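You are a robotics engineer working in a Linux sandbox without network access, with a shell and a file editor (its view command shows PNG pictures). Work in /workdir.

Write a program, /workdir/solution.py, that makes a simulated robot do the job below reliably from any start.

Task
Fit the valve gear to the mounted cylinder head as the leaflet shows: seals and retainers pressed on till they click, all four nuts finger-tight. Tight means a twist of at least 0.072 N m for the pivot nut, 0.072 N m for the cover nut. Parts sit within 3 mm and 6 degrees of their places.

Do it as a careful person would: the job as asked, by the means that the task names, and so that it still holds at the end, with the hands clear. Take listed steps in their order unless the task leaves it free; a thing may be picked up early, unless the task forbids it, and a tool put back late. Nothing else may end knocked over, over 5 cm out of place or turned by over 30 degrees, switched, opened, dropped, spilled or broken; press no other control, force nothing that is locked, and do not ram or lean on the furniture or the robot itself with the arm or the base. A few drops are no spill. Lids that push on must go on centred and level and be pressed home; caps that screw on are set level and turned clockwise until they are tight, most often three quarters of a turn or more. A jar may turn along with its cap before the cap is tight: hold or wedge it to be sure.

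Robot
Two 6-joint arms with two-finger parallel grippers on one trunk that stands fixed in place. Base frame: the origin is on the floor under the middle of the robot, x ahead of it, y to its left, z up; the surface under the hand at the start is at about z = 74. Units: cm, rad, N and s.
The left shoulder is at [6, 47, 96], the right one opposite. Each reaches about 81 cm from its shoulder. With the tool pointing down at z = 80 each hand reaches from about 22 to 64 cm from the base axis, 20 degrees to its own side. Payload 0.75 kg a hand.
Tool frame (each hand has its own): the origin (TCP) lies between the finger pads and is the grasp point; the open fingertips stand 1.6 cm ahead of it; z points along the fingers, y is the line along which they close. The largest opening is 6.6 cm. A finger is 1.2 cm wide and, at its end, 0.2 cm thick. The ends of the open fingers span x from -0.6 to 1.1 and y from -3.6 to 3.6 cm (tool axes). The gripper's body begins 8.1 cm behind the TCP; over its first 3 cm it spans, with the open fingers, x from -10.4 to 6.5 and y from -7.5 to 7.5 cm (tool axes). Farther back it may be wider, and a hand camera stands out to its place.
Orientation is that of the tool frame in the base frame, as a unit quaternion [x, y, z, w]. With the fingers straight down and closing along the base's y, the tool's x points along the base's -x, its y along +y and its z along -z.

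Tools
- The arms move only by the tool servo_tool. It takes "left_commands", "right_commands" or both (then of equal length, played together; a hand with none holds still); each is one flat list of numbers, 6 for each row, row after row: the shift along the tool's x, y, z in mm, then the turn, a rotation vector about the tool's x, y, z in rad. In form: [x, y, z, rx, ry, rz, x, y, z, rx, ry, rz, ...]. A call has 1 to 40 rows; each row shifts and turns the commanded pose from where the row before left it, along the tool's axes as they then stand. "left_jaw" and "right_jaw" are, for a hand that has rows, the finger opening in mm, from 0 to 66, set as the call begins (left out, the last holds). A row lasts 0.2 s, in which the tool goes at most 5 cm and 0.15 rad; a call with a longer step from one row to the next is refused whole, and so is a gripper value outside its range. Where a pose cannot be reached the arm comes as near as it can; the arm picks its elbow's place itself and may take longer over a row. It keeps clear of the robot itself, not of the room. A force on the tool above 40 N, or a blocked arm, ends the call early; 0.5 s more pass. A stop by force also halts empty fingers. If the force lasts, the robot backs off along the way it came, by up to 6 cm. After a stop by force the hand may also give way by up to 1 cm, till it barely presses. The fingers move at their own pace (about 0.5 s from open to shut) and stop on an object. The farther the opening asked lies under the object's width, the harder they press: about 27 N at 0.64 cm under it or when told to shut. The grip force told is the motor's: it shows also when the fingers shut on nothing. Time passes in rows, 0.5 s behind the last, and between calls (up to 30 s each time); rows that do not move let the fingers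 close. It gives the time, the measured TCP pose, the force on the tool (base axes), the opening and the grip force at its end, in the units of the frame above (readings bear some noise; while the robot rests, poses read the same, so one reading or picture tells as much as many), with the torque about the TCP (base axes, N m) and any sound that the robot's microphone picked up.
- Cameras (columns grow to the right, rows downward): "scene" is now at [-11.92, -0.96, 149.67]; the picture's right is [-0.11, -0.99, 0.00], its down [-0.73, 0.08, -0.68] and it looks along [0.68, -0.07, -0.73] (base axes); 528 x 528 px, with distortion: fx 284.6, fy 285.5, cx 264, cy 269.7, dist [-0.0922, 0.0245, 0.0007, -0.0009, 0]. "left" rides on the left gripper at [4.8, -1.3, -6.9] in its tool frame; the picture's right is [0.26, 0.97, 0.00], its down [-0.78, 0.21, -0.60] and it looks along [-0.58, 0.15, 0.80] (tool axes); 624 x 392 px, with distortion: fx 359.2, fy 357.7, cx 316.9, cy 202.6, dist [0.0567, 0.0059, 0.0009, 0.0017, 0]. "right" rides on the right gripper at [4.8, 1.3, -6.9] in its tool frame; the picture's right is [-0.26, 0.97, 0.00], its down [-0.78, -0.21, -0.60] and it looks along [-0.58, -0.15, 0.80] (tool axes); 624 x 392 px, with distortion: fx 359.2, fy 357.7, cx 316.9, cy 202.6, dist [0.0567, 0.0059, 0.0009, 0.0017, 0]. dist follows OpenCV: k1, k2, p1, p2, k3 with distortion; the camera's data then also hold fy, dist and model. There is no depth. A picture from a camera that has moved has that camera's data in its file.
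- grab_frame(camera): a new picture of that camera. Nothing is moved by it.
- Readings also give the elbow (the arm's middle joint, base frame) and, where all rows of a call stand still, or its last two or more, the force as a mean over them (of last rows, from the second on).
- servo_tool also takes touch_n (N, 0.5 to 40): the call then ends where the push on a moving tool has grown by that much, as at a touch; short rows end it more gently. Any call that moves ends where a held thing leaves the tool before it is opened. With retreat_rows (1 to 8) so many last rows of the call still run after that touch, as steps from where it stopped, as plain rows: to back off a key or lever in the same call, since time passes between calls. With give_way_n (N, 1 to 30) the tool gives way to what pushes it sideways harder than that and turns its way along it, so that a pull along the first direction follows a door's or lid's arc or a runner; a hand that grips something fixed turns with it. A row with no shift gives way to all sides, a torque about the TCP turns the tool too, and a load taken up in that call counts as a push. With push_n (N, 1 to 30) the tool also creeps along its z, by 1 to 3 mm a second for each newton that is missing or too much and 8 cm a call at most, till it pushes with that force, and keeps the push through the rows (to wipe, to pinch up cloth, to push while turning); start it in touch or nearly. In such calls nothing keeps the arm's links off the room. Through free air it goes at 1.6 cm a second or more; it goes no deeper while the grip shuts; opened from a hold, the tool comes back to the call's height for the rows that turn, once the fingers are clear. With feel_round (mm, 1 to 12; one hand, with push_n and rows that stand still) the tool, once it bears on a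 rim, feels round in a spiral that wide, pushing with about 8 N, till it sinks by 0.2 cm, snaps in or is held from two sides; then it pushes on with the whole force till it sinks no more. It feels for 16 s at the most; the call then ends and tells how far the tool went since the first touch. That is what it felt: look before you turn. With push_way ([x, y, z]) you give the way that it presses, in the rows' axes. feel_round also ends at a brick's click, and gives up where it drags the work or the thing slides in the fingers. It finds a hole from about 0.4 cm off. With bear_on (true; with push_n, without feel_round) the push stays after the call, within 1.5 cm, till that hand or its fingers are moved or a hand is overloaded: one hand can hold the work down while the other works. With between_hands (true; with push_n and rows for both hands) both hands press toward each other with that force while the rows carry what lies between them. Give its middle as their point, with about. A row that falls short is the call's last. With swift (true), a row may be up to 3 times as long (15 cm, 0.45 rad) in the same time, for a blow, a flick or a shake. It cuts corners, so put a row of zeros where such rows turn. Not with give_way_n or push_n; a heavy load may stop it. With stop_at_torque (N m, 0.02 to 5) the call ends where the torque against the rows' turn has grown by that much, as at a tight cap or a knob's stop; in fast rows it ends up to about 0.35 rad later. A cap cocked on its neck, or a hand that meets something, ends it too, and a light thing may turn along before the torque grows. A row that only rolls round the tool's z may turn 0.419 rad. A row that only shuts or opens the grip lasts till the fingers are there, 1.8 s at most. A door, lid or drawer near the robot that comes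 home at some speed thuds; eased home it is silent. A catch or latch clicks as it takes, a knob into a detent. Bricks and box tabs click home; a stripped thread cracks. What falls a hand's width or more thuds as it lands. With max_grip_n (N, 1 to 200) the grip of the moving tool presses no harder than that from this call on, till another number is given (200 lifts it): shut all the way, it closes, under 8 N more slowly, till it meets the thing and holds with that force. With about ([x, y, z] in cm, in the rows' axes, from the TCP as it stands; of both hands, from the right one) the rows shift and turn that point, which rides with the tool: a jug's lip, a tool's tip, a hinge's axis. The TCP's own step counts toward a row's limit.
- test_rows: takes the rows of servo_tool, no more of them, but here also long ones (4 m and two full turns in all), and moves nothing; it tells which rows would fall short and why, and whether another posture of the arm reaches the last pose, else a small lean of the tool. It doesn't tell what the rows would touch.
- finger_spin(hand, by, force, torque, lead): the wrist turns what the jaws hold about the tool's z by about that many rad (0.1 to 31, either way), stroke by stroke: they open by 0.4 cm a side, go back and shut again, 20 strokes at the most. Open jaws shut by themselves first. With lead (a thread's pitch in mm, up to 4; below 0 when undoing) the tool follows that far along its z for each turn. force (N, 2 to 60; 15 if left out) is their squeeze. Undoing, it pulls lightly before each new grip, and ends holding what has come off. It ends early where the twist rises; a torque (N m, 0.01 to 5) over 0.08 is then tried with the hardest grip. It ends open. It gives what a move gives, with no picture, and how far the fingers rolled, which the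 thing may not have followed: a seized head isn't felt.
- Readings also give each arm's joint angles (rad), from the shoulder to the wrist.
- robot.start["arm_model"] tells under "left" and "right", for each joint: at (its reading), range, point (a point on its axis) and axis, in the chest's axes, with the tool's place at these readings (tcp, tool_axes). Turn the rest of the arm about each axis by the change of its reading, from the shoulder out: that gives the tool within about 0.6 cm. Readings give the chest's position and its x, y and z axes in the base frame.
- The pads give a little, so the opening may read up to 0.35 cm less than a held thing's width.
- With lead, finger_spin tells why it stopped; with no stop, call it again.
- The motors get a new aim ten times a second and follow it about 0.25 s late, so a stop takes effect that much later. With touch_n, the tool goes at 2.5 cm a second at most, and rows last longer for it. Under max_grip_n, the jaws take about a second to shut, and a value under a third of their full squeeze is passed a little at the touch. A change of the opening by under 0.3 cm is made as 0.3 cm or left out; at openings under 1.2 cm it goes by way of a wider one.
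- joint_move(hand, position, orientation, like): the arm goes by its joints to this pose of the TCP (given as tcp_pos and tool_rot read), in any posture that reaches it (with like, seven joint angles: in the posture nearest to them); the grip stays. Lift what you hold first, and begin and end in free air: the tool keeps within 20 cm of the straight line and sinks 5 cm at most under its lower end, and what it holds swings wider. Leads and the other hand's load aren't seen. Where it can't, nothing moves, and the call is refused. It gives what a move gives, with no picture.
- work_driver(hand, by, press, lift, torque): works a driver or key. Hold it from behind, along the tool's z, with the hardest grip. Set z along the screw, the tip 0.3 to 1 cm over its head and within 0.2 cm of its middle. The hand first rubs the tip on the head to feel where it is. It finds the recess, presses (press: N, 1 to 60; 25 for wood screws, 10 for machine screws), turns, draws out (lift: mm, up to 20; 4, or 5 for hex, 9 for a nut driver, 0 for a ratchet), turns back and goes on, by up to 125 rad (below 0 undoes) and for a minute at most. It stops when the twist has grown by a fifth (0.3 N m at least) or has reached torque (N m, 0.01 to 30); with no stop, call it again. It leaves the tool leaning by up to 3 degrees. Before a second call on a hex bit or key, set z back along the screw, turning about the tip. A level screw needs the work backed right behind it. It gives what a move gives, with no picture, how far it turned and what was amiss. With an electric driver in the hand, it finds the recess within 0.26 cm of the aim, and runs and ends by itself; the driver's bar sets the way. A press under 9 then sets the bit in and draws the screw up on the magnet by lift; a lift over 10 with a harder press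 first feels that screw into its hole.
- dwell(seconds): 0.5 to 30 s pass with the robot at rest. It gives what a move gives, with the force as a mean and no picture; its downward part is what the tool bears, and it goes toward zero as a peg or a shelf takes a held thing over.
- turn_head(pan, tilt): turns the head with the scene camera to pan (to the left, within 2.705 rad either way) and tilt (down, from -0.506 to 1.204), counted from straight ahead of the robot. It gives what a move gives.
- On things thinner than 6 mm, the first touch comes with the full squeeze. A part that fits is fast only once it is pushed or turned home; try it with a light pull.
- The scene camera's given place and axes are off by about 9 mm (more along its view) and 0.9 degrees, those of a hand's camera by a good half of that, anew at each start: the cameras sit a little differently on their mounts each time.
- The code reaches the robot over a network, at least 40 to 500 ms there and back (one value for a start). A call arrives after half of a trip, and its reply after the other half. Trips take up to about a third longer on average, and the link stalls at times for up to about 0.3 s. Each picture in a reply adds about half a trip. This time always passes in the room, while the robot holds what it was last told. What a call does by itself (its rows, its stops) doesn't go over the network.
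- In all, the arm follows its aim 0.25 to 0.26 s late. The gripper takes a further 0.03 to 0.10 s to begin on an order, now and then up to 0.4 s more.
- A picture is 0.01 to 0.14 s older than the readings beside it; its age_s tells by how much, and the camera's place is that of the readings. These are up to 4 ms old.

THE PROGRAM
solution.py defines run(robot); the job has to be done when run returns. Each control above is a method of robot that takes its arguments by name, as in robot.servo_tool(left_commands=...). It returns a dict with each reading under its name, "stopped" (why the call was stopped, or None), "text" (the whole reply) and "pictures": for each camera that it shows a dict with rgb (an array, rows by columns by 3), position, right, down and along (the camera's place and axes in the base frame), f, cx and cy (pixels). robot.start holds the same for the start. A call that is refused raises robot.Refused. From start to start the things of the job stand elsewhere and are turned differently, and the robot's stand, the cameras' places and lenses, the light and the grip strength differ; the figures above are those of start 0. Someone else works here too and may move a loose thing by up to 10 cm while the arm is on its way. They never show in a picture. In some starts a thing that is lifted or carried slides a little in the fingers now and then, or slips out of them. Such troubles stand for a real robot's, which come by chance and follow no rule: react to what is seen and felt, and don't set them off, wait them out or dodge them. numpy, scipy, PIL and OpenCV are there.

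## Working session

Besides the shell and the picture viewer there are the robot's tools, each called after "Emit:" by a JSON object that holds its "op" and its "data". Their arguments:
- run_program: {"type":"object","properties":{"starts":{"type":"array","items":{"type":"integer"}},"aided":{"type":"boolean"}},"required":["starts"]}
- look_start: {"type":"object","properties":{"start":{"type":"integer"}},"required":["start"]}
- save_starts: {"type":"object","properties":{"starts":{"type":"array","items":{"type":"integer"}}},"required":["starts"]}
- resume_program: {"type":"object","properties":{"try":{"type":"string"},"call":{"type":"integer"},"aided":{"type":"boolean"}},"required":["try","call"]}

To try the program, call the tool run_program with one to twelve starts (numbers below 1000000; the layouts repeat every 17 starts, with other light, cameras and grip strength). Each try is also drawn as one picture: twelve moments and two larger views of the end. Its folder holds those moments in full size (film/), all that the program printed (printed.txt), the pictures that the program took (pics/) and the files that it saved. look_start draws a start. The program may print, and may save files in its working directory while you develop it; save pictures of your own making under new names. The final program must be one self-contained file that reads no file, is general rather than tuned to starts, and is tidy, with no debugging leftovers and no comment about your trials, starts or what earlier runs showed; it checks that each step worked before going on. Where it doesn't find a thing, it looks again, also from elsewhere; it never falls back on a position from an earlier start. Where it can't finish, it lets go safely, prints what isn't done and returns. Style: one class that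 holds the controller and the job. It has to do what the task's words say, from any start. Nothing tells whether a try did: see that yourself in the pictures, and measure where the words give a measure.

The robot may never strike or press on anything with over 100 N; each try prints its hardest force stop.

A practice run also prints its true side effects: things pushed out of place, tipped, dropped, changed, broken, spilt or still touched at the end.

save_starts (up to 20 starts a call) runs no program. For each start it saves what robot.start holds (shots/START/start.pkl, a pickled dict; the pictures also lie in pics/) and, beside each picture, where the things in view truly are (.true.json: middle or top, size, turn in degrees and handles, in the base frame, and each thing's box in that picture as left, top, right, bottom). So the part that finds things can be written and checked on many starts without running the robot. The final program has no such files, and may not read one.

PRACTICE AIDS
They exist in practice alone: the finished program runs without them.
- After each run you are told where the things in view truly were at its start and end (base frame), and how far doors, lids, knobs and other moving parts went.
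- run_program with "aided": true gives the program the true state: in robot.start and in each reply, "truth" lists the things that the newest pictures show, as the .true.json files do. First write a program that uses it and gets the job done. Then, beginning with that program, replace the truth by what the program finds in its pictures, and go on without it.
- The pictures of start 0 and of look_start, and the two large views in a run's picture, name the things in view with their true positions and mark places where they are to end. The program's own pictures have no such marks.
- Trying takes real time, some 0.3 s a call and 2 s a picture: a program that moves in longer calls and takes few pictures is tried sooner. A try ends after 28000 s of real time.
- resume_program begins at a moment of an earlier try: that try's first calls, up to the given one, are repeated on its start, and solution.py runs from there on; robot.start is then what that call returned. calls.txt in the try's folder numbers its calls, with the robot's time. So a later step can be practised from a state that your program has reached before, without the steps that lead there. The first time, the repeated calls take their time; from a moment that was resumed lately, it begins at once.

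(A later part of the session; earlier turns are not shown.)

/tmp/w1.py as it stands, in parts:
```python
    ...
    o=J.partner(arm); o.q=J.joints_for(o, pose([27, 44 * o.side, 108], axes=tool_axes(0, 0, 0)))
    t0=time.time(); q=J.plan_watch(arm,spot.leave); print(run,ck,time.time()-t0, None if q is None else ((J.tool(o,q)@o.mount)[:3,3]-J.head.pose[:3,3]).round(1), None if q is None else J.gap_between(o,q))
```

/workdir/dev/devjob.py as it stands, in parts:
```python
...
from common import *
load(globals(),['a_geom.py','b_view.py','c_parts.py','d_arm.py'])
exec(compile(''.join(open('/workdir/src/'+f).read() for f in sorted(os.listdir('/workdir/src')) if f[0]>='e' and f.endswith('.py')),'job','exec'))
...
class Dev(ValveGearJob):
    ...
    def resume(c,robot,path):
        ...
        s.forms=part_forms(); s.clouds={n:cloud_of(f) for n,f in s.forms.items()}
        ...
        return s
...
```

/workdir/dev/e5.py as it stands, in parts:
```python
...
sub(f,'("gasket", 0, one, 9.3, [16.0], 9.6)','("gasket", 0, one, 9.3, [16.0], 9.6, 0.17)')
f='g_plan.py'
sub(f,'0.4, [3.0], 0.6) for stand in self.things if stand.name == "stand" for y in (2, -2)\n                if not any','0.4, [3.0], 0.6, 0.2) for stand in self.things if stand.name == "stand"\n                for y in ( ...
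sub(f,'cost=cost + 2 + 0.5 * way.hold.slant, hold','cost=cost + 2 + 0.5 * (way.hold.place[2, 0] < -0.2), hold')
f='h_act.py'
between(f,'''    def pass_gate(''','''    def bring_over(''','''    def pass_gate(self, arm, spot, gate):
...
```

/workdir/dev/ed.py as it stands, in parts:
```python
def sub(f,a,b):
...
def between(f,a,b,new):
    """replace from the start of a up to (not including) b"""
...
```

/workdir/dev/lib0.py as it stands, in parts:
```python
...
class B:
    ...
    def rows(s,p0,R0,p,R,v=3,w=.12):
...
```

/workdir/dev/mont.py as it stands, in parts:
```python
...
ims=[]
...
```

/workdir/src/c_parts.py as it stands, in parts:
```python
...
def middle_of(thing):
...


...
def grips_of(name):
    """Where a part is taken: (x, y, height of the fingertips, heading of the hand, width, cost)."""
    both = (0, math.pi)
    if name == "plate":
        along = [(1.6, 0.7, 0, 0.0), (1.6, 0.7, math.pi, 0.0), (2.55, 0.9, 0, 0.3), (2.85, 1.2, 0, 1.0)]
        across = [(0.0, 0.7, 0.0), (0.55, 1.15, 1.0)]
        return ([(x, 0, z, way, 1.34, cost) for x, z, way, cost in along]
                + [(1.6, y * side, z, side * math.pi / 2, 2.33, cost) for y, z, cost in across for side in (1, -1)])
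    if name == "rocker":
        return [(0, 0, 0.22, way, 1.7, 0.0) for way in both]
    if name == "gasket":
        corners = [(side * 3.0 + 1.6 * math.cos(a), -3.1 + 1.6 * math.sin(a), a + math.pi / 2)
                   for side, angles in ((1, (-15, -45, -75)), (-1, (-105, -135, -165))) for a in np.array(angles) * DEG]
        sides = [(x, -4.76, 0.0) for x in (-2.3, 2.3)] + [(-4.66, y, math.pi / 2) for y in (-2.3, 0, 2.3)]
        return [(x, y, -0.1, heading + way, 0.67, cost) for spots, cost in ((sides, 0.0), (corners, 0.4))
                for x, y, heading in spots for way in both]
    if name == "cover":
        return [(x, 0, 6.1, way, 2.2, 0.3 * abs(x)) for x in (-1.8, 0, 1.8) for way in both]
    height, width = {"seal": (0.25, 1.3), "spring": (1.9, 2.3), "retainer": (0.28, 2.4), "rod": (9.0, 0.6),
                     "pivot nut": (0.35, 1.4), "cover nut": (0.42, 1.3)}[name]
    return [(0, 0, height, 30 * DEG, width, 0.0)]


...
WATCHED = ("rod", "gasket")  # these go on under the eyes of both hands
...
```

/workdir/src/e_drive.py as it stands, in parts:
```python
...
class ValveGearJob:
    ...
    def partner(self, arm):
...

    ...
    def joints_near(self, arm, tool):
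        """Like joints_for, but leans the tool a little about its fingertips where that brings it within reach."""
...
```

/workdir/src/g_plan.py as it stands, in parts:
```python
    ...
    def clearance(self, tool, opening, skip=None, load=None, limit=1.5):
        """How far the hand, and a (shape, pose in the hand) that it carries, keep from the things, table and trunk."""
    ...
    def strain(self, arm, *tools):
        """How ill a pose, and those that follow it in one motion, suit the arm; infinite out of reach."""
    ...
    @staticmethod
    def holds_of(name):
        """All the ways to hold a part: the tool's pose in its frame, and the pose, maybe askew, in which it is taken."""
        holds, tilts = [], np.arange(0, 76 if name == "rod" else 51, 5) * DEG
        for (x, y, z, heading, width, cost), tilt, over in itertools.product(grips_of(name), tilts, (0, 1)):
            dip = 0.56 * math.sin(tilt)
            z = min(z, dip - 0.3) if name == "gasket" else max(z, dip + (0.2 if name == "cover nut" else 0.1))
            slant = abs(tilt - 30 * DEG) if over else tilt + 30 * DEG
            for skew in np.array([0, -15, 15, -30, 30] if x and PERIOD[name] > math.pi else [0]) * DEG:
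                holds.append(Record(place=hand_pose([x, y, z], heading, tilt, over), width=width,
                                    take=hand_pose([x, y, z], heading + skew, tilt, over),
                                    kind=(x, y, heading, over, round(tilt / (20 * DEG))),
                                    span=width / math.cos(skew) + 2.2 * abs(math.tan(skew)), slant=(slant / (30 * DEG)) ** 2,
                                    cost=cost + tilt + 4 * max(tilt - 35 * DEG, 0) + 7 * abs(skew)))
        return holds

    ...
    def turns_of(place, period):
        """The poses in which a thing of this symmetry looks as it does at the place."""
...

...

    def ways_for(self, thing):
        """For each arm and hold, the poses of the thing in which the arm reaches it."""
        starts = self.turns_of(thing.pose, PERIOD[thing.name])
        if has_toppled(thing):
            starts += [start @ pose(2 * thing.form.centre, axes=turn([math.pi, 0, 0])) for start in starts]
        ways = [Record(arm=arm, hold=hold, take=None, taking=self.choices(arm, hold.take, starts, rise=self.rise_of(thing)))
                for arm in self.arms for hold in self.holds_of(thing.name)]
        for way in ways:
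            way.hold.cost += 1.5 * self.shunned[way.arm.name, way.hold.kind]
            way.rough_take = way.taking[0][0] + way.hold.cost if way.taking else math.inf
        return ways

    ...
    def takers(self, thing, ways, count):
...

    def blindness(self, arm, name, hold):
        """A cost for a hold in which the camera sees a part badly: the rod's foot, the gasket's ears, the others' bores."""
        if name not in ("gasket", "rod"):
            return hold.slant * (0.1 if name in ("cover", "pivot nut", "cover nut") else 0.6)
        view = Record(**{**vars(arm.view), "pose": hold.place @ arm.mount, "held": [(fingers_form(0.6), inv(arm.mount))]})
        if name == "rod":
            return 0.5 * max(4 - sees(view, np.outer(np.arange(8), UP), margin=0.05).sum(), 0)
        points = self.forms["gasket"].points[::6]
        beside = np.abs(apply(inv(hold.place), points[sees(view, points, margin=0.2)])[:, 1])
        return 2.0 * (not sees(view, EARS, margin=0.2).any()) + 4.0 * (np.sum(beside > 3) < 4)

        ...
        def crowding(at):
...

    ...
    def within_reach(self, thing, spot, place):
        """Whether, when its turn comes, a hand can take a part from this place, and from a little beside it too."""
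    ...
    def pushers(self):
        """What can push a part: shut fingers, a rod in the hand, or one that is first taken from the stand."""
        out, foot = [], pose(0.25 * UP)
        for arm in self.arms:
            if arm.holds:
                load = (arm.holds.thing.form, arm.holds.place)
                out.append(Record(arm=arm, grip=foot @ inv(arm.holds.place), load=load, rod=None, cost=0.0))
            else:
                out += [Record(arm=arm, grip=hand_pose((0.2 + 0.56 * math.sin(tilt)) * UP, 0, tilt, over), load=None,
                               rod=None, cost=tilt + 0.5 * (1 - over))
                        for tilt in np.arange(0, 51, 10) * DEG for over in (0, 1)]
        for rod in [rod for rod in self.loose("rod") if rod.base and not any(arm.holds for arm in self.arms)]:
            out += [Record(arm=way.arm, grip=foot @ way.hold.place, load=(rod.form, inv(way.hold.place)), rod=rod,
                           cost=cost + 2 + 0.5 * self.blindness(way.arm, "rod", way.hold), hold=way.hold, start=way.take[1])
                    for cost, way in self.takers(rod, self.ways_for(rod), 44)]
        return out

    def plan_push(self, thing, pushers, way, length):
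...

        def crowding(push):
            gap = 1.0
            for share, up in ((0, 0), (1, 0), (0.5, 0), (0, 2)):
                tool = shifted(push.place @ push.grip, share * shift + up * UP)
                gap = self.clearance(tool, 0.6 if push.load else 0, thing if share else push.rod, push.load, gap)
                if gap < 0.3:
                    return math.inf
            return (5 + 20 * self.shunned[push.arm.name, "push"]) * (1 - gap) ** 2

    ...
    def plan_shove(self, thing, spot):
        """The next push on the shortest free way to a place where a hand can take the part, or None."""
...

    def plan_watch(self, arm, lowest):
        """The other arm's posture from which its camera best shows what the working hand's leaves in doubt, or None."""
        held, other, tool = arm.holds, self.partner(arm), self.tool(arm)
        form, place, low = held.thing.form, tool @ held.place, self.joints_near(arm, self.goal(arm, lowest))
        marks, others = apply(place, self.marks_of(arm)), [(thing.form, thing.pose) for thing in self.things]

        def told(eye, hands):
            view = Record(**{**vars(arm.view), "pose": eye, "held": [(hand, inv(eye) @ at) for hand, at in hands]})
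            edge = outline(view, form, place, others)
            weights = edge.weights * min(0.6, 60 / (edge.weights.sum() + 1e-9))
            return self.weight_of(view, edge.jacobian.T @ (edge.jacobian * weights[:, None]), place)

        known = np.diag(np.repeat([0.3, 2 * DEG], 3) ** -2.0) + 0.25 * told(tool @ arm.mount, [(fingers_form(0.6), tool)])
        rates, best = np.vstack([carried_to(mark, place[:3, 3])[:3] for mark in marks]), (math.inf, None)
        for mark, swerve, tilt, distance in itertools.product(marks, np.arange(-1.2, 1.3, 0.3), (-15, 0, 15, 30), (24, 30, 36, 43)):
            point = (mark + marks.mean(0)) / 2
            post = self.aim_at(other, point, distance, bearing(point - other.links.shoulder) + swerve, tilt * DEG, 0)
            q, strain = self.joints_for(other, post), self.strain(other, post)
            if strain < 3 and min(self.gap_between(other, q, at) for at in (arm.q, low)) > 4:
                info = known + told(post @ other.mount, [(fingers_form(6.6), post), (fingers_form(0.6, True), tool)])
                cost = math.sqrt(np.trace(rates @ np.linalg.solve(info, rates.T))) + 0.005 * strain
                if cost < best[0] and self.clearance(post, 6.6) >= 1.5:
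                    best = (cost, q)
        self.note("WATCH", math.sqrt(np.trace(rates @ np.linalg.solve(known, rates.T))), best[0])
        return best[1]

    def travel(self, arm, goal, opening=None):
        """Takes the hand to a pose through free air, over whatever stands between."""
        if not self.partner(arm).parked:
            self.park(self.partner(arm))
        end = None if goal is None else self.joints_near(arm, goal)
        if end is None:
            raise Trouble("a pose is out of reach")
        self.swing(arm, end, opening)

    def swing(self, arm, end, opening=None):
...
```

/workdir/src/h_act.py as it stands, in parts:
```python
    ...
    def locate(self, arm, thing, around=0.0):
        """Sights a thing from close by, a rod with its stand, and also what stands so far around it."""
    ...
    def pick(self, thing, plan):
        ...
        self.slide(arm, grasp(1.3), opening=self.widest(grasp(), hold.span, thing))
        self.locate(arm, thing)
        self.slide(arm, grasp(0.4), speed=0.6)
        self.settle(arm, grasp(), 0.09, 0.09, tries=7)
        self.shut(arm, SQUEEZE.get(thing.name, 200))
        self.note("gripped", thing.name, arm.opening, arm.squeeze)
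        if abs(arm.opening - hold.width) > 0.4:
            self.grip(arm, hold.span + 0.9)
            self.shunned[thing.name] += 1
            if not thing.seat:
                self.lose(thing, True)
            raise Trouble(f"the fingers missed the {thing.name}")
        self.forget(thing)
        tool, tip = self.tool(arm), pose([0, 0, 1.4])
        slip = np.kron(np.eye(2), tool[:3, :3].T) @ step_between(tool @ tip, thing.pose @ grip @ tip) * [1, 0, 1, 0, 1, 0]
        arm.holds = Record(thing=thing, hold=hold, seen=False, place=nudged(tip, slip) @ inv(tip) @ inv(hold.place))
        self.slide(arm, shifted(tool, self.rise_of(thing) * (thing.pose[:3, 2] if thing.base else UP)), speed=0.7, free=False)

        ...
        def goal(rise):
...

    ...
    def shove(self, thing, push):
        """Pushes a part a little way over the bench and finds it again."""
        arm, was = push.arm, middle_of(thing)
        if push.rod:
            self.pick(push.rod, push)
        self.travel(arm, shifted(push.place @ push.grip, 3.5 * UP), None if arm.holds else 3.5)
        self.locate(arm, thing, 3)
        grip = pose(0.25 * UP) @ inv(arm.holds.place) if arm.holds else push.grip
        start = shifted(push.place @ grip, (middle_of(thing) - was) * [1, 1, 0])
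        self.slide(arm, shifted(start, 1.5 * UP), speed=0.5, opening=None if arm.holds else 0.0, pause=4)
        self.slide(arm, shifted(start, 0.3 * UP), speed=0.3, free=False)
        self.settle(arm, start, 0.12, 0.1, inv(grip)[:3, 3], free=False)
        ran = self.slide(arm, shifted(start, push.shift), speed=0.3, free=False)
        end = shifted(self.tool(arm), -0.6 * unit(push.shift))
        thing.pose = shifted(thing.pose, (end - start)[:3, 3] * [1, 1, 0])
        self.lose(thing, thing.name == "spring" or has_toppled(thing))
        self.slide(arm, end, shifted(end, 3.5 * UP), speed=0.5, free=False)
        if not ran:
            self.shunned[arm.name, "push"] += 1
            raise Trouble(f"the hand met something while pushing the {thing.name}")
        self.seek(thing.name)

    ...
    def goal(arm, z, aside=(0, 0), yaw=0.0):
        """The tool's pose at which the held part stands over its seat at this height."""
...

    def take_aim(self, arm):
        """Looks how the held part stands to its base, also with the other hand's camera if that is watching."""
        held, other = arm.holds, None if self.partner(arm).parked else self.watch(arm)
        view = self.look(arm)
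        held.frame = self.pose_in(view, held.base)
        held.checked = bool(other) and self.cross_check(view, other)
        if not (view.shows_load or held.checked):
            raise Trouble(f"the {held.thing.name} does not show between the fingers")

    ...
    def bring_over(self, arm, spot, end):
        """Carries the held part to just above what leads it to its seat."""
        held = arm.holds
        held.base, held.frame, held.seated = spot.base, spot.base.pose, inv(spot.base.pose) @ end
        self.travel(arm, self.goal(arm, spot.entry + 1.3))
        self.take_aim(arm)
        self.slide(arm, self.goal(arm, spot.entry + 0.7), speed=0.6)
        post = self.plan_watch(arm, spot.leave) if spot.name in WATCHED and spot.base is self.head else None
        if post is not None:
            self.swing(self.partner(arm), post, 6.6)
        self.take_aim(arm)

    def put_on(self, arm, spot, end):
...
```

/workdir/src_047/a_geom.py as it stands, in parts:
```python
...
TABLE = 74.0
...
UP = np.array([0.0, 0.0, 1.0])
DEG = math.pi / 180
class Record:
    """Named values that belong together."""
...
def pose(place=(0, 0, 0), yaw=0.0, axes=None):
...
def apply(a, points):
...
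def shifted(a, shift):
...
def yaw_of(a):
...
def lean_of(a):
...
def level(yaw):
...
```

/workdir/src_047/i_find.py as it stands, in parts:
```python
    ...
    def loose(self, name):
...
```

View /tmp/m.jpg

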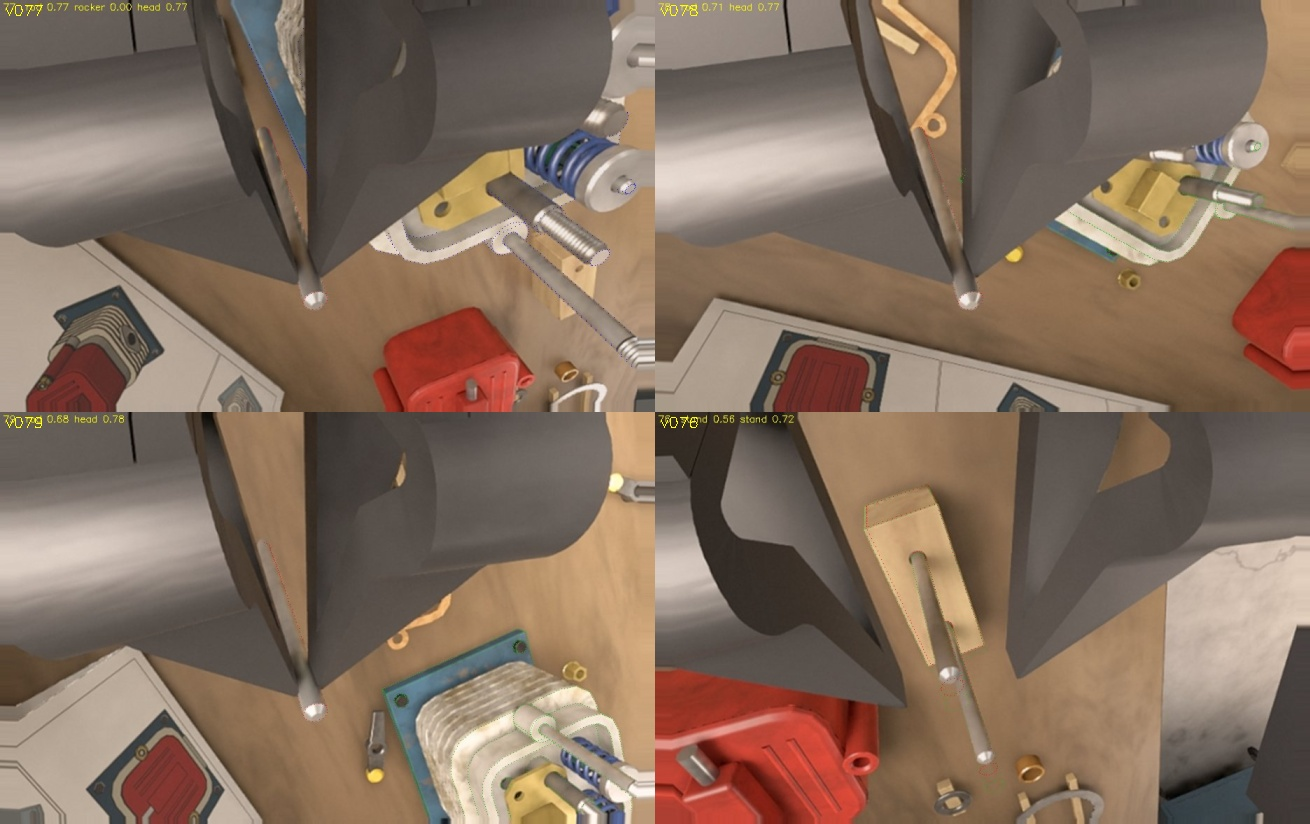

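```bash
cd /workdir; cat > /tmp/w5.py <<'E'
import os; os.environ['OMP_NUM_THREADS']='1'
import sys; sys.path.insert(0,'/workdir/dev'); exec(open('/workdir/dev/devjob.py').read())
os.chdir('/tmp')
J=Dev.resume(Record(start={'clock':0}),'/workdir/runs/%s/ck_%s.pkl'%tuple(sys.argv[1:3])); J.note=lambda *a:print('   ',*[np.round(x,2) if isinstance(x,(float,np.ndarray)) else x for x in a])
thing=max(J.loose('rocker'),key=lambda t:t.pose[0,3]); print(thing.pose[:2,3],yaw_of(thing.pose)/DEG,J.head.pose[:2,3])
P=J.pushers(); spot=J.seats[10]
for ang in (-45,-56,-68,-79,-90,-101):
  way=level(ang*DEG)
  print(ang,[int(J.within_reach(thing,spot,shifted(thing.pose,d*way))) for d in (1.5,2.2,3,4.5)])
  for length in (2.0,3.5):
    middle = middle_of(thing) * [1, 1, 0] + TABLE * UP
    points = apply(thing.pose, J.clouds[thing.name]) - middle
    behind = 1.4 - (points @ way)[np.abs(points @ np.cross(way, UP)) < 0.6].min()
    shift=(length+1)*way; rows=[]
    for p,place in itertools.product(P,J.turns_of(pose(middle-behind*way),15*DEG)):
        tool=place@p.grip; s=J.strain(p.arm,tool,shifted(tool,shift),shifted(tool,3.5*UP))
        if s<math.inf:
            g=[round(float(J.clearance(shifted(tool,sh*shift+up*UP),.6 if p.load else 0,thing if sh else p.rod,p.load,1.0)),2) for sh,up in ((0,0),(1,0),(.5,0),(0,2))]
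            rows.append((min(g),g,p.arm.name,bool(p.load),round(180-lean_of(p.grip)/DEG),round(s,1)))
    print('  ',length,(middle-behind*way)[:2].round(1),sorted(rows,key=lambda r:-r[0])[:3])
E
python3 /tmp/w5.py 047_start93 07
```

```text
[59.28 -1.32] 70.83674390451414 [50.26  1.75]
-45 [0, 0, 0, 0]
   2.0 [57.6  0.3] [(0.21, [0.21, 1.0, 1.0, 0.99], 'right', True, 55, np.float64(0.3)), (0.21, [0.21, 1.0, 1.0, 0.99], 'right', True, 55, np.float64(0.3)), (0.21, [0.21, 1.0, 1.0, 1.0], 'right', True, 60, np.float64(0.4))]
   3.5 [57.6  0.3] [(0.21, [0.21, 1.0, 1.0, 0.99], 'right', True, 55, np.float64(0.3)), (0.21, [0.21, 1.0, 1.0, 0.99], 'right', True, 55, np.float64(0.3)), (0.21, [0.21, 1.0, 1.0, 1.0], 'right', True, 60, np.float64(0.4))]
-56 [0, 1, 0, 0]
   2.0 [57.8  0.8] [(0.37, [0.37, 1.0, 1.0, 1.0], 'right', True, 60, np.float64(0.4)), (0.29, [0.29, 1.0, 1.0, 1.0], 'right', True, 60, np.float64(0.4)), (0.24, [0.24, 1.0, 1.0, 1.0], 'right', True, 55, np.float64(0.3))]
   3.5 [57.8  0.8] [(0.37, [0.37, 1.0, 1.0, 1.0], 'right', True, 60, np.float64(0.4)), (0.29, [0.29, 1.0, 1.0, 1.0], 'right', True, 60, np.float64(0.4)), (0.24, [0.24, 1.0, 1.0, 1.0], 'right', True, 55, np.float64(0.3))]
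-68 [0, 0, 1, 1]
   2.0 [58.2  1.3] [(0.13, [0.13, 1.0, 1.0, 0.96], 'right', True, 65, np.float64(0.4)), (0.11, [0.11, 1.0, 1.0, 0.96], 'right', True, 65, np.float64(0.5)), (0.08, [0.08, 1.0, 1.0, 1.0], 'right', True, 70, np.float64(0.5))]
   3.5 [58.2  1.3] [(0.13, [0.13, 1.0, 1.0, 0.96], 'right', True, 65, np.float64(0.4)), (0.11, [0.11, 1.0, 1.0, 0.96], 'right', True, 65, np.float64(0.5)), (0.08, [0.08, 1.0, 1.0, 1.0], 'right', True, 70, np.float64(0.5))]
-79 [0, 0, 0, 1]
   2.0 [58.5  2.3] [(0.27, [0.27, 0.82, 1.0, 1.0], 'left', True, 35, np.float64(1.2)), (0.27, [0.27, 0.82, 1.0, 1.0], 'left', True, 35, np.float64(1.2)), (-0.23, [-0.23, 1.0, 0.76, 0.03], 'right', True, 70, np.float64(0.5))]
   3.5 [58.5  2.3] [(-0.23, [-0.23, 1.0, 1.0, 0.03], 'right', True, 70, np.float64(0.5)), (-0.29, [-0.29, 1.0, 1.0, 0.19], 'right', True, 75, np.float64(0.5)), (-0.31, [-0.31, 1.0, 1.0, 0.19], 'right', True, 75, np.float64(0.5))]
-90 [0, 0, 0, 0]
   2.0 [59.3  3. ] [(0.07, [0.07, 1.0, 1.0, 1.0], 'left', True, 35, np.float64(0.8)), (0.07, [0.07, 1.0, 1.0, 1.0], 'left', True, 35, np.float64(0.8)), (-0.23, [-0.23, 0.17, 0.84, 1.0], 'left', True, 35, np.float64(0.6))]
   3.5 [59.3  3. ] [(-0.55, [0.43, -0.54, -0.55, 0.43], 'left', True, 35, np.float64(1.1)), (-0.55, [0.43, -0.54, -0.55, 0.43], 'left', True, 35, np.float64(1.1)), (-0.59, [-0.59, 1.0, 1.0, -0.58], 'right', True, 75, np.float64(0.5))]
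-101 [0, 0, 0, 0]
   2.0 [60.1  3.1] [(0.39, [0.39, 1.0, 1.0, 1.0], 'left', True, 35, np.float64(1.0)), (0.39, [0.39, 1.0, 1.0, 1.0], 'left', True, 35, np.float64(1.0)), (0.09, [0.09, 0.47, 1.0, 1.0], 'left', True, 35, np.float64(0.8))]
   3.5 [60.1  3.1] [(-0.28, [-0.28, 1.0, -0.07, -0.28], 'right', True, 55, np.float64(1.3)), (-0.28, [-0.28, 1.0, -0.07, -0.28], 'right', True, 55, np.float64(1.1)), (-0.28, [-0.28, 1.0, 0.0, -0.28], 'right', True, 60, np.float64(0.5))]
```

```bash
cd /workdir; python3 - <<'E'
import sys; sys.path.insert(0,'dev'); from ed import *
sub('c_parts.py','''        return [(0, 0, 0.22, way, 1.7, 0.0) for way in both]
''','''        return [(x, 0, 0.22, way, width, cost) for x, width, cost in ((0, 1.7, 0.0), (-2.5, 1.05, 2.0)) for way in both]
''')
sub('g_plan.py','''        if name not in ("gasket", "rod"):
            return hold.slant * (0.1 if name in ("cover", "pivot nut", "cover nut") else 0.6)
''','''        if name == "rocker" and hold.kind[0]:
            return math.inf
        if name not in ("gasket", "rod"):
            return hold.slant * (0.1 if name in ("cover", "pivot nut", "cover nut") else 0.6)
''')
E
cat > /tmp/w6.py <<'E'
import os; os.environ['OMP_NUM_THREADS']='1'
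import sys; sys.path.insert(0,'/workdir/dev'); exec(open('/workdir/dev/devjob.py').read())
os.chdir('/tmp')
J=Dev.resume(Record(start={'clock':0}),'/workdir/runs/%s/ck_%s.pkl'%tuple(sys.argv[1:3])); J.note=lambda *a:print('   ',*[np.round(x,2) if isinstance(x,(float,np.ndarray)) else x for x in a])
thing=max(J.loose('rocker'),key=lambda t:t.pose[0,3]); P0=thing.pose
for dyaw in (0,-15,15):
  print('dyaw',dyaw)
  for dy in (0,-1,-2,-3,-4):
    row=[]
    for dx in (0,.5,1,1.5,2,3):
        thing.pose=shifted(P0@pose(yaw=dyaw*DEG),[dx,dy,0]); r=J.takers(thing,J.ways_for(thing),1)
        row.append('%-14s'%('%.1f x%.1f'%(r[0][0],r[0][1].hold.kind[0]) if r else '-'))
    print(dy,*row)
E
python3 /tmp/w6.py 047_start93 07
```

```text
dyaw 0
0 -              -              4.8 x-2.5      4.2 x-2.5      3.8 x-2.5      7.3 x-2.5     
-1 -              -              4.1 x-2.5      3.3 x-2.5      3.3 x-2.5      4.3 x-2.5     
-2 -              3.8 x-2.5      2.7 x0.0       2.3 x0.0       2.9 x-2.5      3.3 x-2.5     
-3 3.6 x-2.5      2.1 x0.0       2.1 x0.0       1.5 x0.0       2.3 x0.0       3.1 x-2.5     
-4 2.4 x0.0       1.4 x0.0       1.0 x0.0       1.3 x0.0       1.3 x0.0       2.9 x-2.5     
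dyaw -15
0 -              -              -              -              7.2 x-2.5      6.0 x-2.5     
-1 -              -              -              -              6.0 x-2.5      4.4 x-2.5     
-2 -              -              -              5.9 x-2.5      3.9 x-2.5      3.1 x-2.5     
-3 8.2 x-2.5      4.4 x-2.5      3.7 x-2.5      2.6 x0.0       2.4 x0.0       2.4 x0.0      
-4 3.4 x-2.5      2.3 x0.0       1.6 x0.0       1.2 x0.0       1.2 x0.0       1.2 x0.0      
dyaw 15
0 -              -              6.1 x-2.5      5.7 x-2.5      6.1 x-2.5      8.8 x-2.5     
-1 -              6.3 x-2.5      5.4 x-2.5      5.2 x-2.5      5.2 x-2.5      7.5 x-2.5     
-2 5.9 x-2.5      5.0 x-2.5      4.7 x-2.5      4.7 x-2.5      5.1 x-2.5      6.1 x-2.5     
-3 3.4 x-2.5      4.6 x-2.5      4.6 x-2.5      4.6 x-2.5      4.7 x-2.5      5.1 x-2.5     
-4 3.1 x-2.5      3.5 x-2.5      4.5 x-2.5      4.6 x-2.5      4.6 x-2.5      4.9 x-2.5     
```

```bash
cd /workdir; python3 - <<'E'
import sys; sys.path.insert(0,'dev'); from ed import *
sub('g_plan.py','def holds_of(name):','def holds_of(name, higher=0.0):')
sub('g_plan.py','''else max(z, dip + (0.2 if name == "cover nut" else 0.1))''','''else max(z + higher, dip + (0.2 if name == "cover nut" else 0.1))''')
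sub('g_plan.py','def ways_for(self, thing):','def ways_for(self, thing, higher=0.0):')
sub('g_plan.py','for hold in self.holds_of(thing.name)]','for hold in self.holds_of(thing.name, higher)]')
sub('g_plan.py','self.takers(rod, self.ways_for(rod), 44)]','self.takers(rod, self.ways_for(rod, 0.7), 44)]')
between('g_plan.py','        behind = 1.4 - (points @ way)','        def crowding(push):','''        rear, rows = middle + way * (points @ way)[np.abs(points @ np.cross(way, UP)) < 0.6].min(), []
        for pusher in pushers:
            lead = 1.05 if pusher.load else 1.4
            shift = (length + lead - 0.4) * way
            for place in self.turns_of(pose(rear - lead * way), 10 * DEG):
                tool = place @ pusher.grip
                cost = self.strain(pusher.arm, tool, shifted(tool, shift), shifted(tool, 3.5 * UP))
                rows.append((pusher.cost + cost, Record(**vars(pusher), place=place, shift=shift)))

''')
sub('g_plan.py','''    def plan_watch(self, arm, lowest):''','''    def plan_watch(self, arm, goal):''')
sub('g_plan.py','self.joints_near(arm, self.goal(arm, lowest))','self.joints_near(arm, goal)')
sub('h_act.py','''        post = self.plan_watch(arm, spot.leave) if spot.name in WATCHED and spot.base is self.head else None
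        if post is not None:
            self.swing(self.partner(arm), post, 6.6)
        self.take_aim(arm)
''','''        if spot.name in WATCHED and spot.base is self.head:
            self.post_watch(arm, self.goal(arm, spot.leave))
        self.take_aim(arm)
''')
sub('h_act.py','''    def take_aim(self, arm):''','''    def post_watch(self, arm, goal):
        """Has the other hand's camera watch this hand on its way to a pose, if there is room for it."""
        post = self.plan_watch(arm, goal)
        if post is not None:
            self.swing(self.partner(arm), post, 6.6)

    def take_aim(self, arm):''')
sub('h_act.py','''        self.locate(arm, thing, 3)
        grip = pose''','''        self.locate(arm, thing, 3)
        if arm.holds:
            arm.holds.base = self.head
            self.post_watch(arm, push.place @ push.grip)
            self.take_aim(arm)
        grip = pose''')
sub('h_act.py','''            self.shunned[thing.name] += 1
''','''            self.shunned[thing.name] += 1
''')
E
cat dev/ed.py; grep -n "def plan_push" -A22 src/g_plan.py; sed -i 's/J.plan_watch(arm,spot.leave)/J.plan_watch(arm,J.goal(arm,spot.leave))/' /tmp/w1.py
cat > /tmp/w7.py <<'E'
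import os; os.environ['OMP_NUM_THREADS']='1'
import sys; sys.path.insert(0,'/workdir/dev'); exec(open('/workdir/dev/devjob.py').read())
os.chdir('/tmp')
for run in sys.argv[1:]:
    J=Dev.resume(Record(start={'clock':0}),'/workdir/runs/%s/ck_07.pkl'%run); J.note=lambda *a:print('   ',*[np.round(x,2) if isinstance(x,(float,np.ndarray)) else x for x in a])
    for name in ("rocker", "pivot nut", "cover nut"):
        spot=[s for s in J.seats if s.name==name][-1]
        for thing in J.loose(name):
            t0=time.time()
            if not J.within_reach(thing,spot,thing.pose):
                p=J.plan_shove(thing,spot); print(run,name,thing.pose[:2,3].round(1),p and (p.arm.name,bool(p.load),round(180-lean_of(p.grip)/DEG),p.shift.round(1)),round(time.time()-t0,1))
E
cd runs; python3 /tmp/w7.py 047_start93 045_start76
```

```text
def sub(f,a,b):
    s=open('/workdir/src/'+f).read(); assert s.count(a)==1,(f,s.count(a),a); open('/workdir/src/'+f,'w').write(s.replace(a,b))
def between(f,a,b,new):
    """replace from the start of a up to (not including) b"""
    s=open('/workdir/src/'+f).read(); assert s.count(a)==1,(f,s.count(a),a); i=s.index(a); j=s.index(b,i+1) if b else len(s); open('/workdir/src/'+f,'w').write(s[:i]+new+s[j:])
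358:    def plan_push(self, thing, pushers, way, length):
359-        """The cost and the means for pushing a part so far along this way."""
360-        middle = middle_of(thing) * [1, 1, 0] + TABLE * UP
361-        points = apply(thing.pose, self.clouds[thing.name]) - middle
362-        rear, rows = middle + way * (points @ way)[np.abs(points @ np.cross(way, UP)) < 0.6].min(), []
363-        for pusher in pushers:
364-            lead = 1.05 if pusher.load else 1.4
365-            shift = (length + lead - 0.4) * way
366-            for place in self.turns_of(pose(rear - lead * way), 10 * DEG):
367-                tool = place @ pusher.grip
368-                cost = self.strain(pusher.arm, tool, shifted(tool, shift), shifted(tool, 3.5 * UP))
369-                rows.append((pusher.cost + cost, Record(**vars(pusher), place=place, shift=shift)))
370-
371-        def crowding(push):
372-            gap = 1.0
373-            for share, up in ((0, 0), (1, 0), (0.5, 0), (0, 2)):
374-                tool = shifted(push.place @ push.grip, share * shift + up * UP)
375-                gap = self.clearance(tool, 0.6 if push.load else 0, thing if share else push.rod, push.load, gap)
376-                if gap < 0.3:
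377-                    return math.inf
378-            return (5 + 20 * self.shunned[push.arm.name, "push"]) * (1 - gap) ** 2
379-
380-        return self.cheapest(sorted(rows, key=lambda row: row[0]), crowding)
      shove option 1.5 0 inf
      shove option 1.5 -23 inf
      shove option 3.0 -90 inf
      shove option 3.0 -68 6.77
      shove option 3.0 -45 7.89
047_start93 rocker [59.3 -1.3] ('right', True, 55, array([ 1.6, -3.8,  0. ])) 29.5
      shove option 1.5 0 7.95
      shove option 1.5 22 inf
      shove option 1.5 -45 5.83
      shove option 1.5 -23 7.07
      shove option 3.0 -90 9.22
      shove option 3.0 -68 5.97
045_start76 rocker [59.7 -1.7] ('right', True, 55, array([ 1.9, -1.9,  0. ])) 27.8
```

```bash
cd /workdir; python3 - <<'E'
import sys; sys.path.insert(0,'dev'); from ed import *
sub('g_plan.py','share * shift + up * UP)','share * push.shift + up * UP)')
E
for d in runs/047_start*; do echo "$d: $(grep TROUBLE $d/log.txt | cut -d' ' -f1,4- | awk '{t=$1; $1=""; if($0!=p) printf "%s%s; ", t,$0; p=$0}' | cut -c1-600)"; done; awk '$1>=1617 && $1<=1645' runs/047_start88/log.txt | cut -c1-200; cat /tmp/t8.py
```

```text
runs/047_start85: 1134 the pivot nut has left the fingers; 1928 the arm was stopped on its way; 1978 the cover nut has left the fingers; 
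runs/047_start86: 2081 the fingers missed the gasket; 
runs/047_start87: 910 the rocker is no longer where it was; 
runs/047_start88: 686 the fingers missed the plate; 854 the rod does not go on; 1256 the fingers missed the rod; 1455 the rocker lies otherwise than it seemed from afar; 1630 the arm was stopped on its way; 2654 the gasket is caught where no hand can take it; 
runs/047_start89: 862 a pose is out of reach; 1063 the rod does not go on; 1128 the fingers missed the rod; 2577 the gasket does not go on; 2846 a pose is out of reach; 2919 the gasket does not go on; 2973 the fingers missed the gasket; 3137 the gasket is nowhere to be seen; 
runs/047_start90: 1578 the gasket lies otherwise than it seemed from afar; 1628 the gasket does not go on; 1668 the fingers missed the gasket; 
runs/047_start91: 1456 the gasket lies otherwise than it seemed from afar; 1623 the cover nut has left the fingers; 
runs/047_start92: 
runs/047_start93: 861 no hand can take the rocker; 
runs/047_start94: 519 the seal is not on its seat; 723 the seal is nowhere to be seen; 1684 the arm was stopped on its way; 1812 the seal is nowhere to be seen; 
runs/047_start95: 526 the plate is no longer where it was; 
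runs/047_start96: 412 the spring is no longer where it was; 2576 the fingers keep missing the cover nut; 
1617 #736   v176 head score 0.79 len 450 sur 1.2 mm [ 0.9 -0.2  0.1] deg [ 0.  -0.1 -0. ]
1617 #736 INSPECT v176 rocker score 0.77 sure 0.82 len 120 seat 0.82 other 0.45 [ 0.44 -2.2  12.05] yaw -1 tilt 2 True TRUE [ 0.5 -2.2 12.1] yaw -1 tilt 1
1617 #736 DONE rocker TRUE [ 0.5 -2.2 12.1] yaw -1 tilt 1
1617 #736 CHECKPOINT 11 call 736
1617 #736 PLAN pivot nut [53.42 15.33] left t30 A c3.7 at[0. 0.] h-76>-31 
1621 #738   v177 pivot nut score 0.90 len 66 sur 0.5 mm [ 2.8 -0.1  1.1] deg [-0.6 -0.2 -0.3]
1621 #738   v177 head score 0.73 len 446 sur 2.8 mm [0.1 0.2 1.8] deg [ 0.1 -0.  -0.2]
1624 #740   v178 pivot nut score 0.85 len 93 sur 1.2 mm [-0.5  1.7  0.6] deg [-0.1 -0.1  0.8]
1624 #740   v178 head score 0.71 len 91 sur 1.2 mm [0.5 0.3 0.3] deg [ 0.1 -0.   0.2]
1629 #746   !! servo_tool ['stopped in row 2 (left hand): the force on the tool passed its limit at 43 N (the readings are from after the stop); the commanded pose is now the measured one']
1630 #746 TROUBLE the arm was stopped on its way
1630 #746 CHECKPOINT t06 call 746
1634 #748 PLAN pivot nut [53.71 15.3 ] left t30 A c5.4 at[0. 0.] h-76>-31 
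1638 #751   v179 pivot nut score 0.88 len 70 sur 0.4 mm [ 0.1  0.3 -0. ] deg [-0.4 -0.2  0.2]
1638 #751   v179 head score 0.68 len 181 sur 1.5 mm [0.1 0.1 0.9] deg [-0.3 -0.1 -0.1]
1638 #752   !! servo_tool ['stopped in row 4 (left hand): the force on the tool passed its limit at 43 N (the readings are from after the stop); the commanded pose is now the measured one']
1640 #752 TROUBLE the arm was stopped on its way
1640 #752 CHECKPOINT t07 call 752
1644 #754 PLAN pivot nut [53.71 15.31] left t25 B c5.5 at[0. 0.] h-76>-75 STAGE [32.84 -8.63]
import sys; sys.path.insert(0,'/workdir/dev')
exec(open('/workdir/dev/devjob.py').read())
def moves(run):
    f=open('/workdir/runs/%s/moves.pkl'%run,'rb'); out=[]
    while 1:
        try: out.append(Loader(f).load())
        except EOFError: return out
run=sys.argv[1]; t0,t1=map(float,sys.argv[3:5])
J=Dev.resume(Record(start={'clock':0}),'/workdir/runs/%s/ck_%s.pkl'%(run,sys.argv[2])); spot=J.seats[int(sys.argv[2])-1]
for m in moves(run):
    if t0<m['t0']<t1:
        arm=[a for a in J.arms if a.name==m['arm']][0]; H=inv(J.head.pose)
        def tip(q): T=H@J.tool(arm,q); return (apply(T,[0,0,1.6])-[*spot.place[:2,3],0]).round(2), round(bearing(T[:3,2])/DEG)
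        print('%.0f'%m['t0'],m['by'],len(m['path']),'goal',*tip(m['path'][-1]),'got',*tip(m['q1']),m['ok'])
        print('       dq',np.degrees(m['path'][-1]-m['q0']).round(2),'aim-goal',np.degrees(m['aim']-m['path'][-1]).round(2),'got-goal',np.degrees(m['q1']-m['path'][-1]).round(2),'way',m['way'].round(1)); print('       lag0',np.degrees(m['lag'][:,0]).round(2), 'q',m['q1'].round(2))
```

```bash
cd /workdir; python3 /tmp/t8.py 047_start88 12 1618 1641 | cut -c1-220; python3 dev/mont.py /tmp/m.jpg 2 0.7 0 runs/047_start88/v177.jpg runs/047_start88/v178.jpg runs/047_start88/v179.jpg; awk '$1>=1915 && $1<=1985' runs/047_start85/log.txt | cut -c1-200
```

```text
1621 pick 6 goal [-2.04  6.77  1.62] -76 got [-2.23  7.    1.71] -75 True
       dq [-2.21  9.37 -6.37 -2.26 -2.92  1.75] aim-goal [-0.17 -0.87  0.12 -0.7  -1.28  0.35] got-goal [-0.08 -0.71  1.08  0.47 -0.71 -1.07] way [-1.  1. -1. -1. -1.  1.]
       lag0 [-0.03 -0.32  0.59 -0.18 -1.05  0.19] q [-0.44  0.81  1.41 -0.61  0.72  1.36]
1624 pick 2 goal [-2.05  6.83  0.72] -75 got [-1.99  6.95  1.08] -74 True
       dq [ 0.07  1.62 -0.83 -1.28 -0.47  1.68] aim-goal [ 0.14 -0.63 -0.21 -0.79 -1.07  0.57] got-goal [-0.02 -0.73  0.66  0.25 -0.58 -0.24] way [ 1.  1. -1. -1. -1.  1.]
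       lag0 [-0.   -0.08  0.25 -0.27 -0.85  0.4 ] q [-0.44  0.82  1.41 -0.63  0.7   1.39]
1625 settle 1 goal [-2.05  6.83  0.32] -75 got [-1.75  6.85  1.06] -73 True
       dq [ 0.02  1.23 -0.73 -0.58  0.25  0.66] aim-goal [ 0.   -0.44 -0.37 -0.83 -0.59  0.61] got-goal [ 0.1  -0.91  0.39 -0.21 -0.43  0.7 ] way [ 0.  1. -1. -1.  1.  1.]
       lag0 [ 0.    0.12  0.09 -0.31 -0.71  0.45] q [-0.44  0.83  1.4  -0.65  0.69  1.41]
1626 settle 1 goal [-2.05  6.83  0.32] -75 got [-1.67  6.88  1.05] -74 True
       dq [-0.1   0.91 -0.39  0.21  0.43 -0.7 ] aim-goal [-0.21  0.4  -0.72 -0.34 -0.19 -0.32] got-goal [ 0.19 -0.73 -0.01  0.   -0.06  0.93] way [-1.  1. -1.  1.  1. -1.]
       lag0 [-0.07  0.96 -0.27 -0.13 -0.33 -0.15] q [-0.44  0.83  1.39 -0.64  0.7   1.41]
1627 settle 1 goal [-2.05  6.83  0.32] -75 got [-1.76  6.8   1.06] -74 True
       dq [-0.19  0.73  0.01 -0.    0.06 -0.93] aim-goal [-0.51  1.52 -0.19 -0.5  -0.1  -1.62] got-goal [ 0.19 -0.72  0.02 -0.39  0.13  0.93] way [-1.  1.  0. -0.  1. -1.]
       lag0 [-0.36  2.08 -0.25 -0.13 -0.23 -1.45] q [-0.44  0.83  1.39 -0.65  0.7   1.41]
1628 settle 1 goal [-2.05  6.83  0.32] -75 got [-1.67  6.81  1.05] -74 True
       dq [-0.19  0.72 -0.02  0.39 -0.13 -0.93] aim-goal [-0.8   2.64 -0.2  -0.07 -0.65 -2.95] got-goal [ 0.17 -0.7   0.02 -0.33 -0.16  0.93] way [-1.  1. -0.  1. -1. -1.]
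       lag0 [-0.66  3.19 -0.26  0.14 -0.43 -2.78] q [-0.44  0.83  1.39 -0.65  0.7   1.41]
1632 recover 6 goal [-2.08  8.31  6.14] -74 got [-2.22  8.35  5.73] -75 True
       dq [ 1.36 -7.45  3.17  2.83  4.03 -2.7 ] aim-goal [-0.78  0.99  0.29  0.42 -0.06 -4.29] got-goal [ 0.08  0.39  0.2  -0.58 -0.08  0.24] way [ 1. -1.  1.  1.  1. -1.]
       lag0 [-0.92  4.28 -0.28  0.65 -0.18 -4.12] q [-0.41  0.71  1.45 -0.61  0.77  1.37]
1637 travel 4 goal [-2.7   9.26  6.64] -75 got [-4.22  9.08  3.  ] -81 True
       dq [ 1.47 -4.72  1.58  0.33  0.93  3.61] aim-goal [-0.78  1.03  0.29  0.42 -0.06 -4.29] got-goal [-0.89  3.65  0.35  0.24 -0.4  -3.9 ] way [ 1. -1.  1.  1.  1. -1.]
       lag0 [-0.92  4.28 -0.28  0.65 -0.18 -4.12] q [-0.42  0.73  1.49 -0.59  0.78  1.29]
1923 #892    stroke 22 [1.37 1.41 1.33 1.26 1.33] 15.1 -0.4 [-8.3  7.7 -1.3]
1926 #895   !! servo_tool ['left hand out of reach, approached as far as the arm can: row 1 (row 1: the arm is stretched; short by 0.5 cm and 0.017 rad)']
1928 #895 TROUBLE the arm was stopped on its way
1928 #895 CHECKPOINT t02 call 895
1933 #899   v143 head score 0.83 len 208 sur 1.0 mm [ 0.3 -0.6  0.2] deg [ 0.1 -0.2  0. ]
1933 #899 INSPECT v143 cover nut score 0.81 sure 0.86 len 71 seat 0.86 other 0.46 [ 0.01  5.69 15.01] yaw -68 tilt 0 True TRUE [ 0.1  5.7 15.1] yaw 173 tilt 0
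1933 #899 DONE cover nut TRUE [ 0.1  5.7 15.1] yaw 173 tilt 0
1933 #899 CHECKPOINT 16 call 899
1933 #899 PLAN cover nut [ 55.05 -15.94] right t0 A c0.6 at[0. 0.] h-118>10 
1945 #902   v144 cover nut score 0.85 len 99 sur 0.4 mm [-0.1 -1.1  0.1] deg [-1.3  0.7  0.6]
1945 #902   v144 head score 0.74 len 143 sur 1.0 mm [ 0.6 -0.  -0.1] deg [-0.2 -0.1 -0.3]
1945 #902   v144 sticks score 0.83 len 198 sur 2.0 mm [-1.2 -0.1 -0.8] deg [-0.7  1.   0.1]
1948 #904   v145 cover nut score 0.81 len 125 sur 1.0 mm [ 0.1 -0.  -1.4] deg [-0.6  0.7 -0.6]
1954 #909 gripped cover nut 1.22 32.9
1962 #912   v146 cover nut score 0.83 len 91 sur 2.3 mm [-1.4 -0.3  0.1] deg [ 0.3 -2.1  0. ]
1962 #912   v146 head score 0.90 len 45 sur 0.4 mm [-0.1  0.3 -0.2] deg [0.1 0.  0.1]
1963 #914   v147 cover nut score 0.82 len 91 sur 0.5 mm [0.  0.  0.1] deg [ 0.2 -0.6  0. ]
1963 #914   v147 head score 0.92 len 46 sur 0.4 mm [-0.1  0.2 -0.1] deg [ 0.2 -0.  -0.1]
1973 #918     on mm [1.4 0.7] z 15.82 deg [ 0.4 -0.3 -0.1] F [10.  8.  8.] w 1.22
1976 #919     turned mm [ 1.  -0.2] z 15.83 deg [  0.4   0.1 -59.8] F [9. 9. 2.] w 1.22
1976 #920   !! servo_tool ['stopped in row 4 (right hand): the held thing left the tool; the commanded pose is now the measured one']
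1978 #920 TROUBLE the cover nut has left the fingers
1978 #920 CHECKPOINT t03 call 920
```

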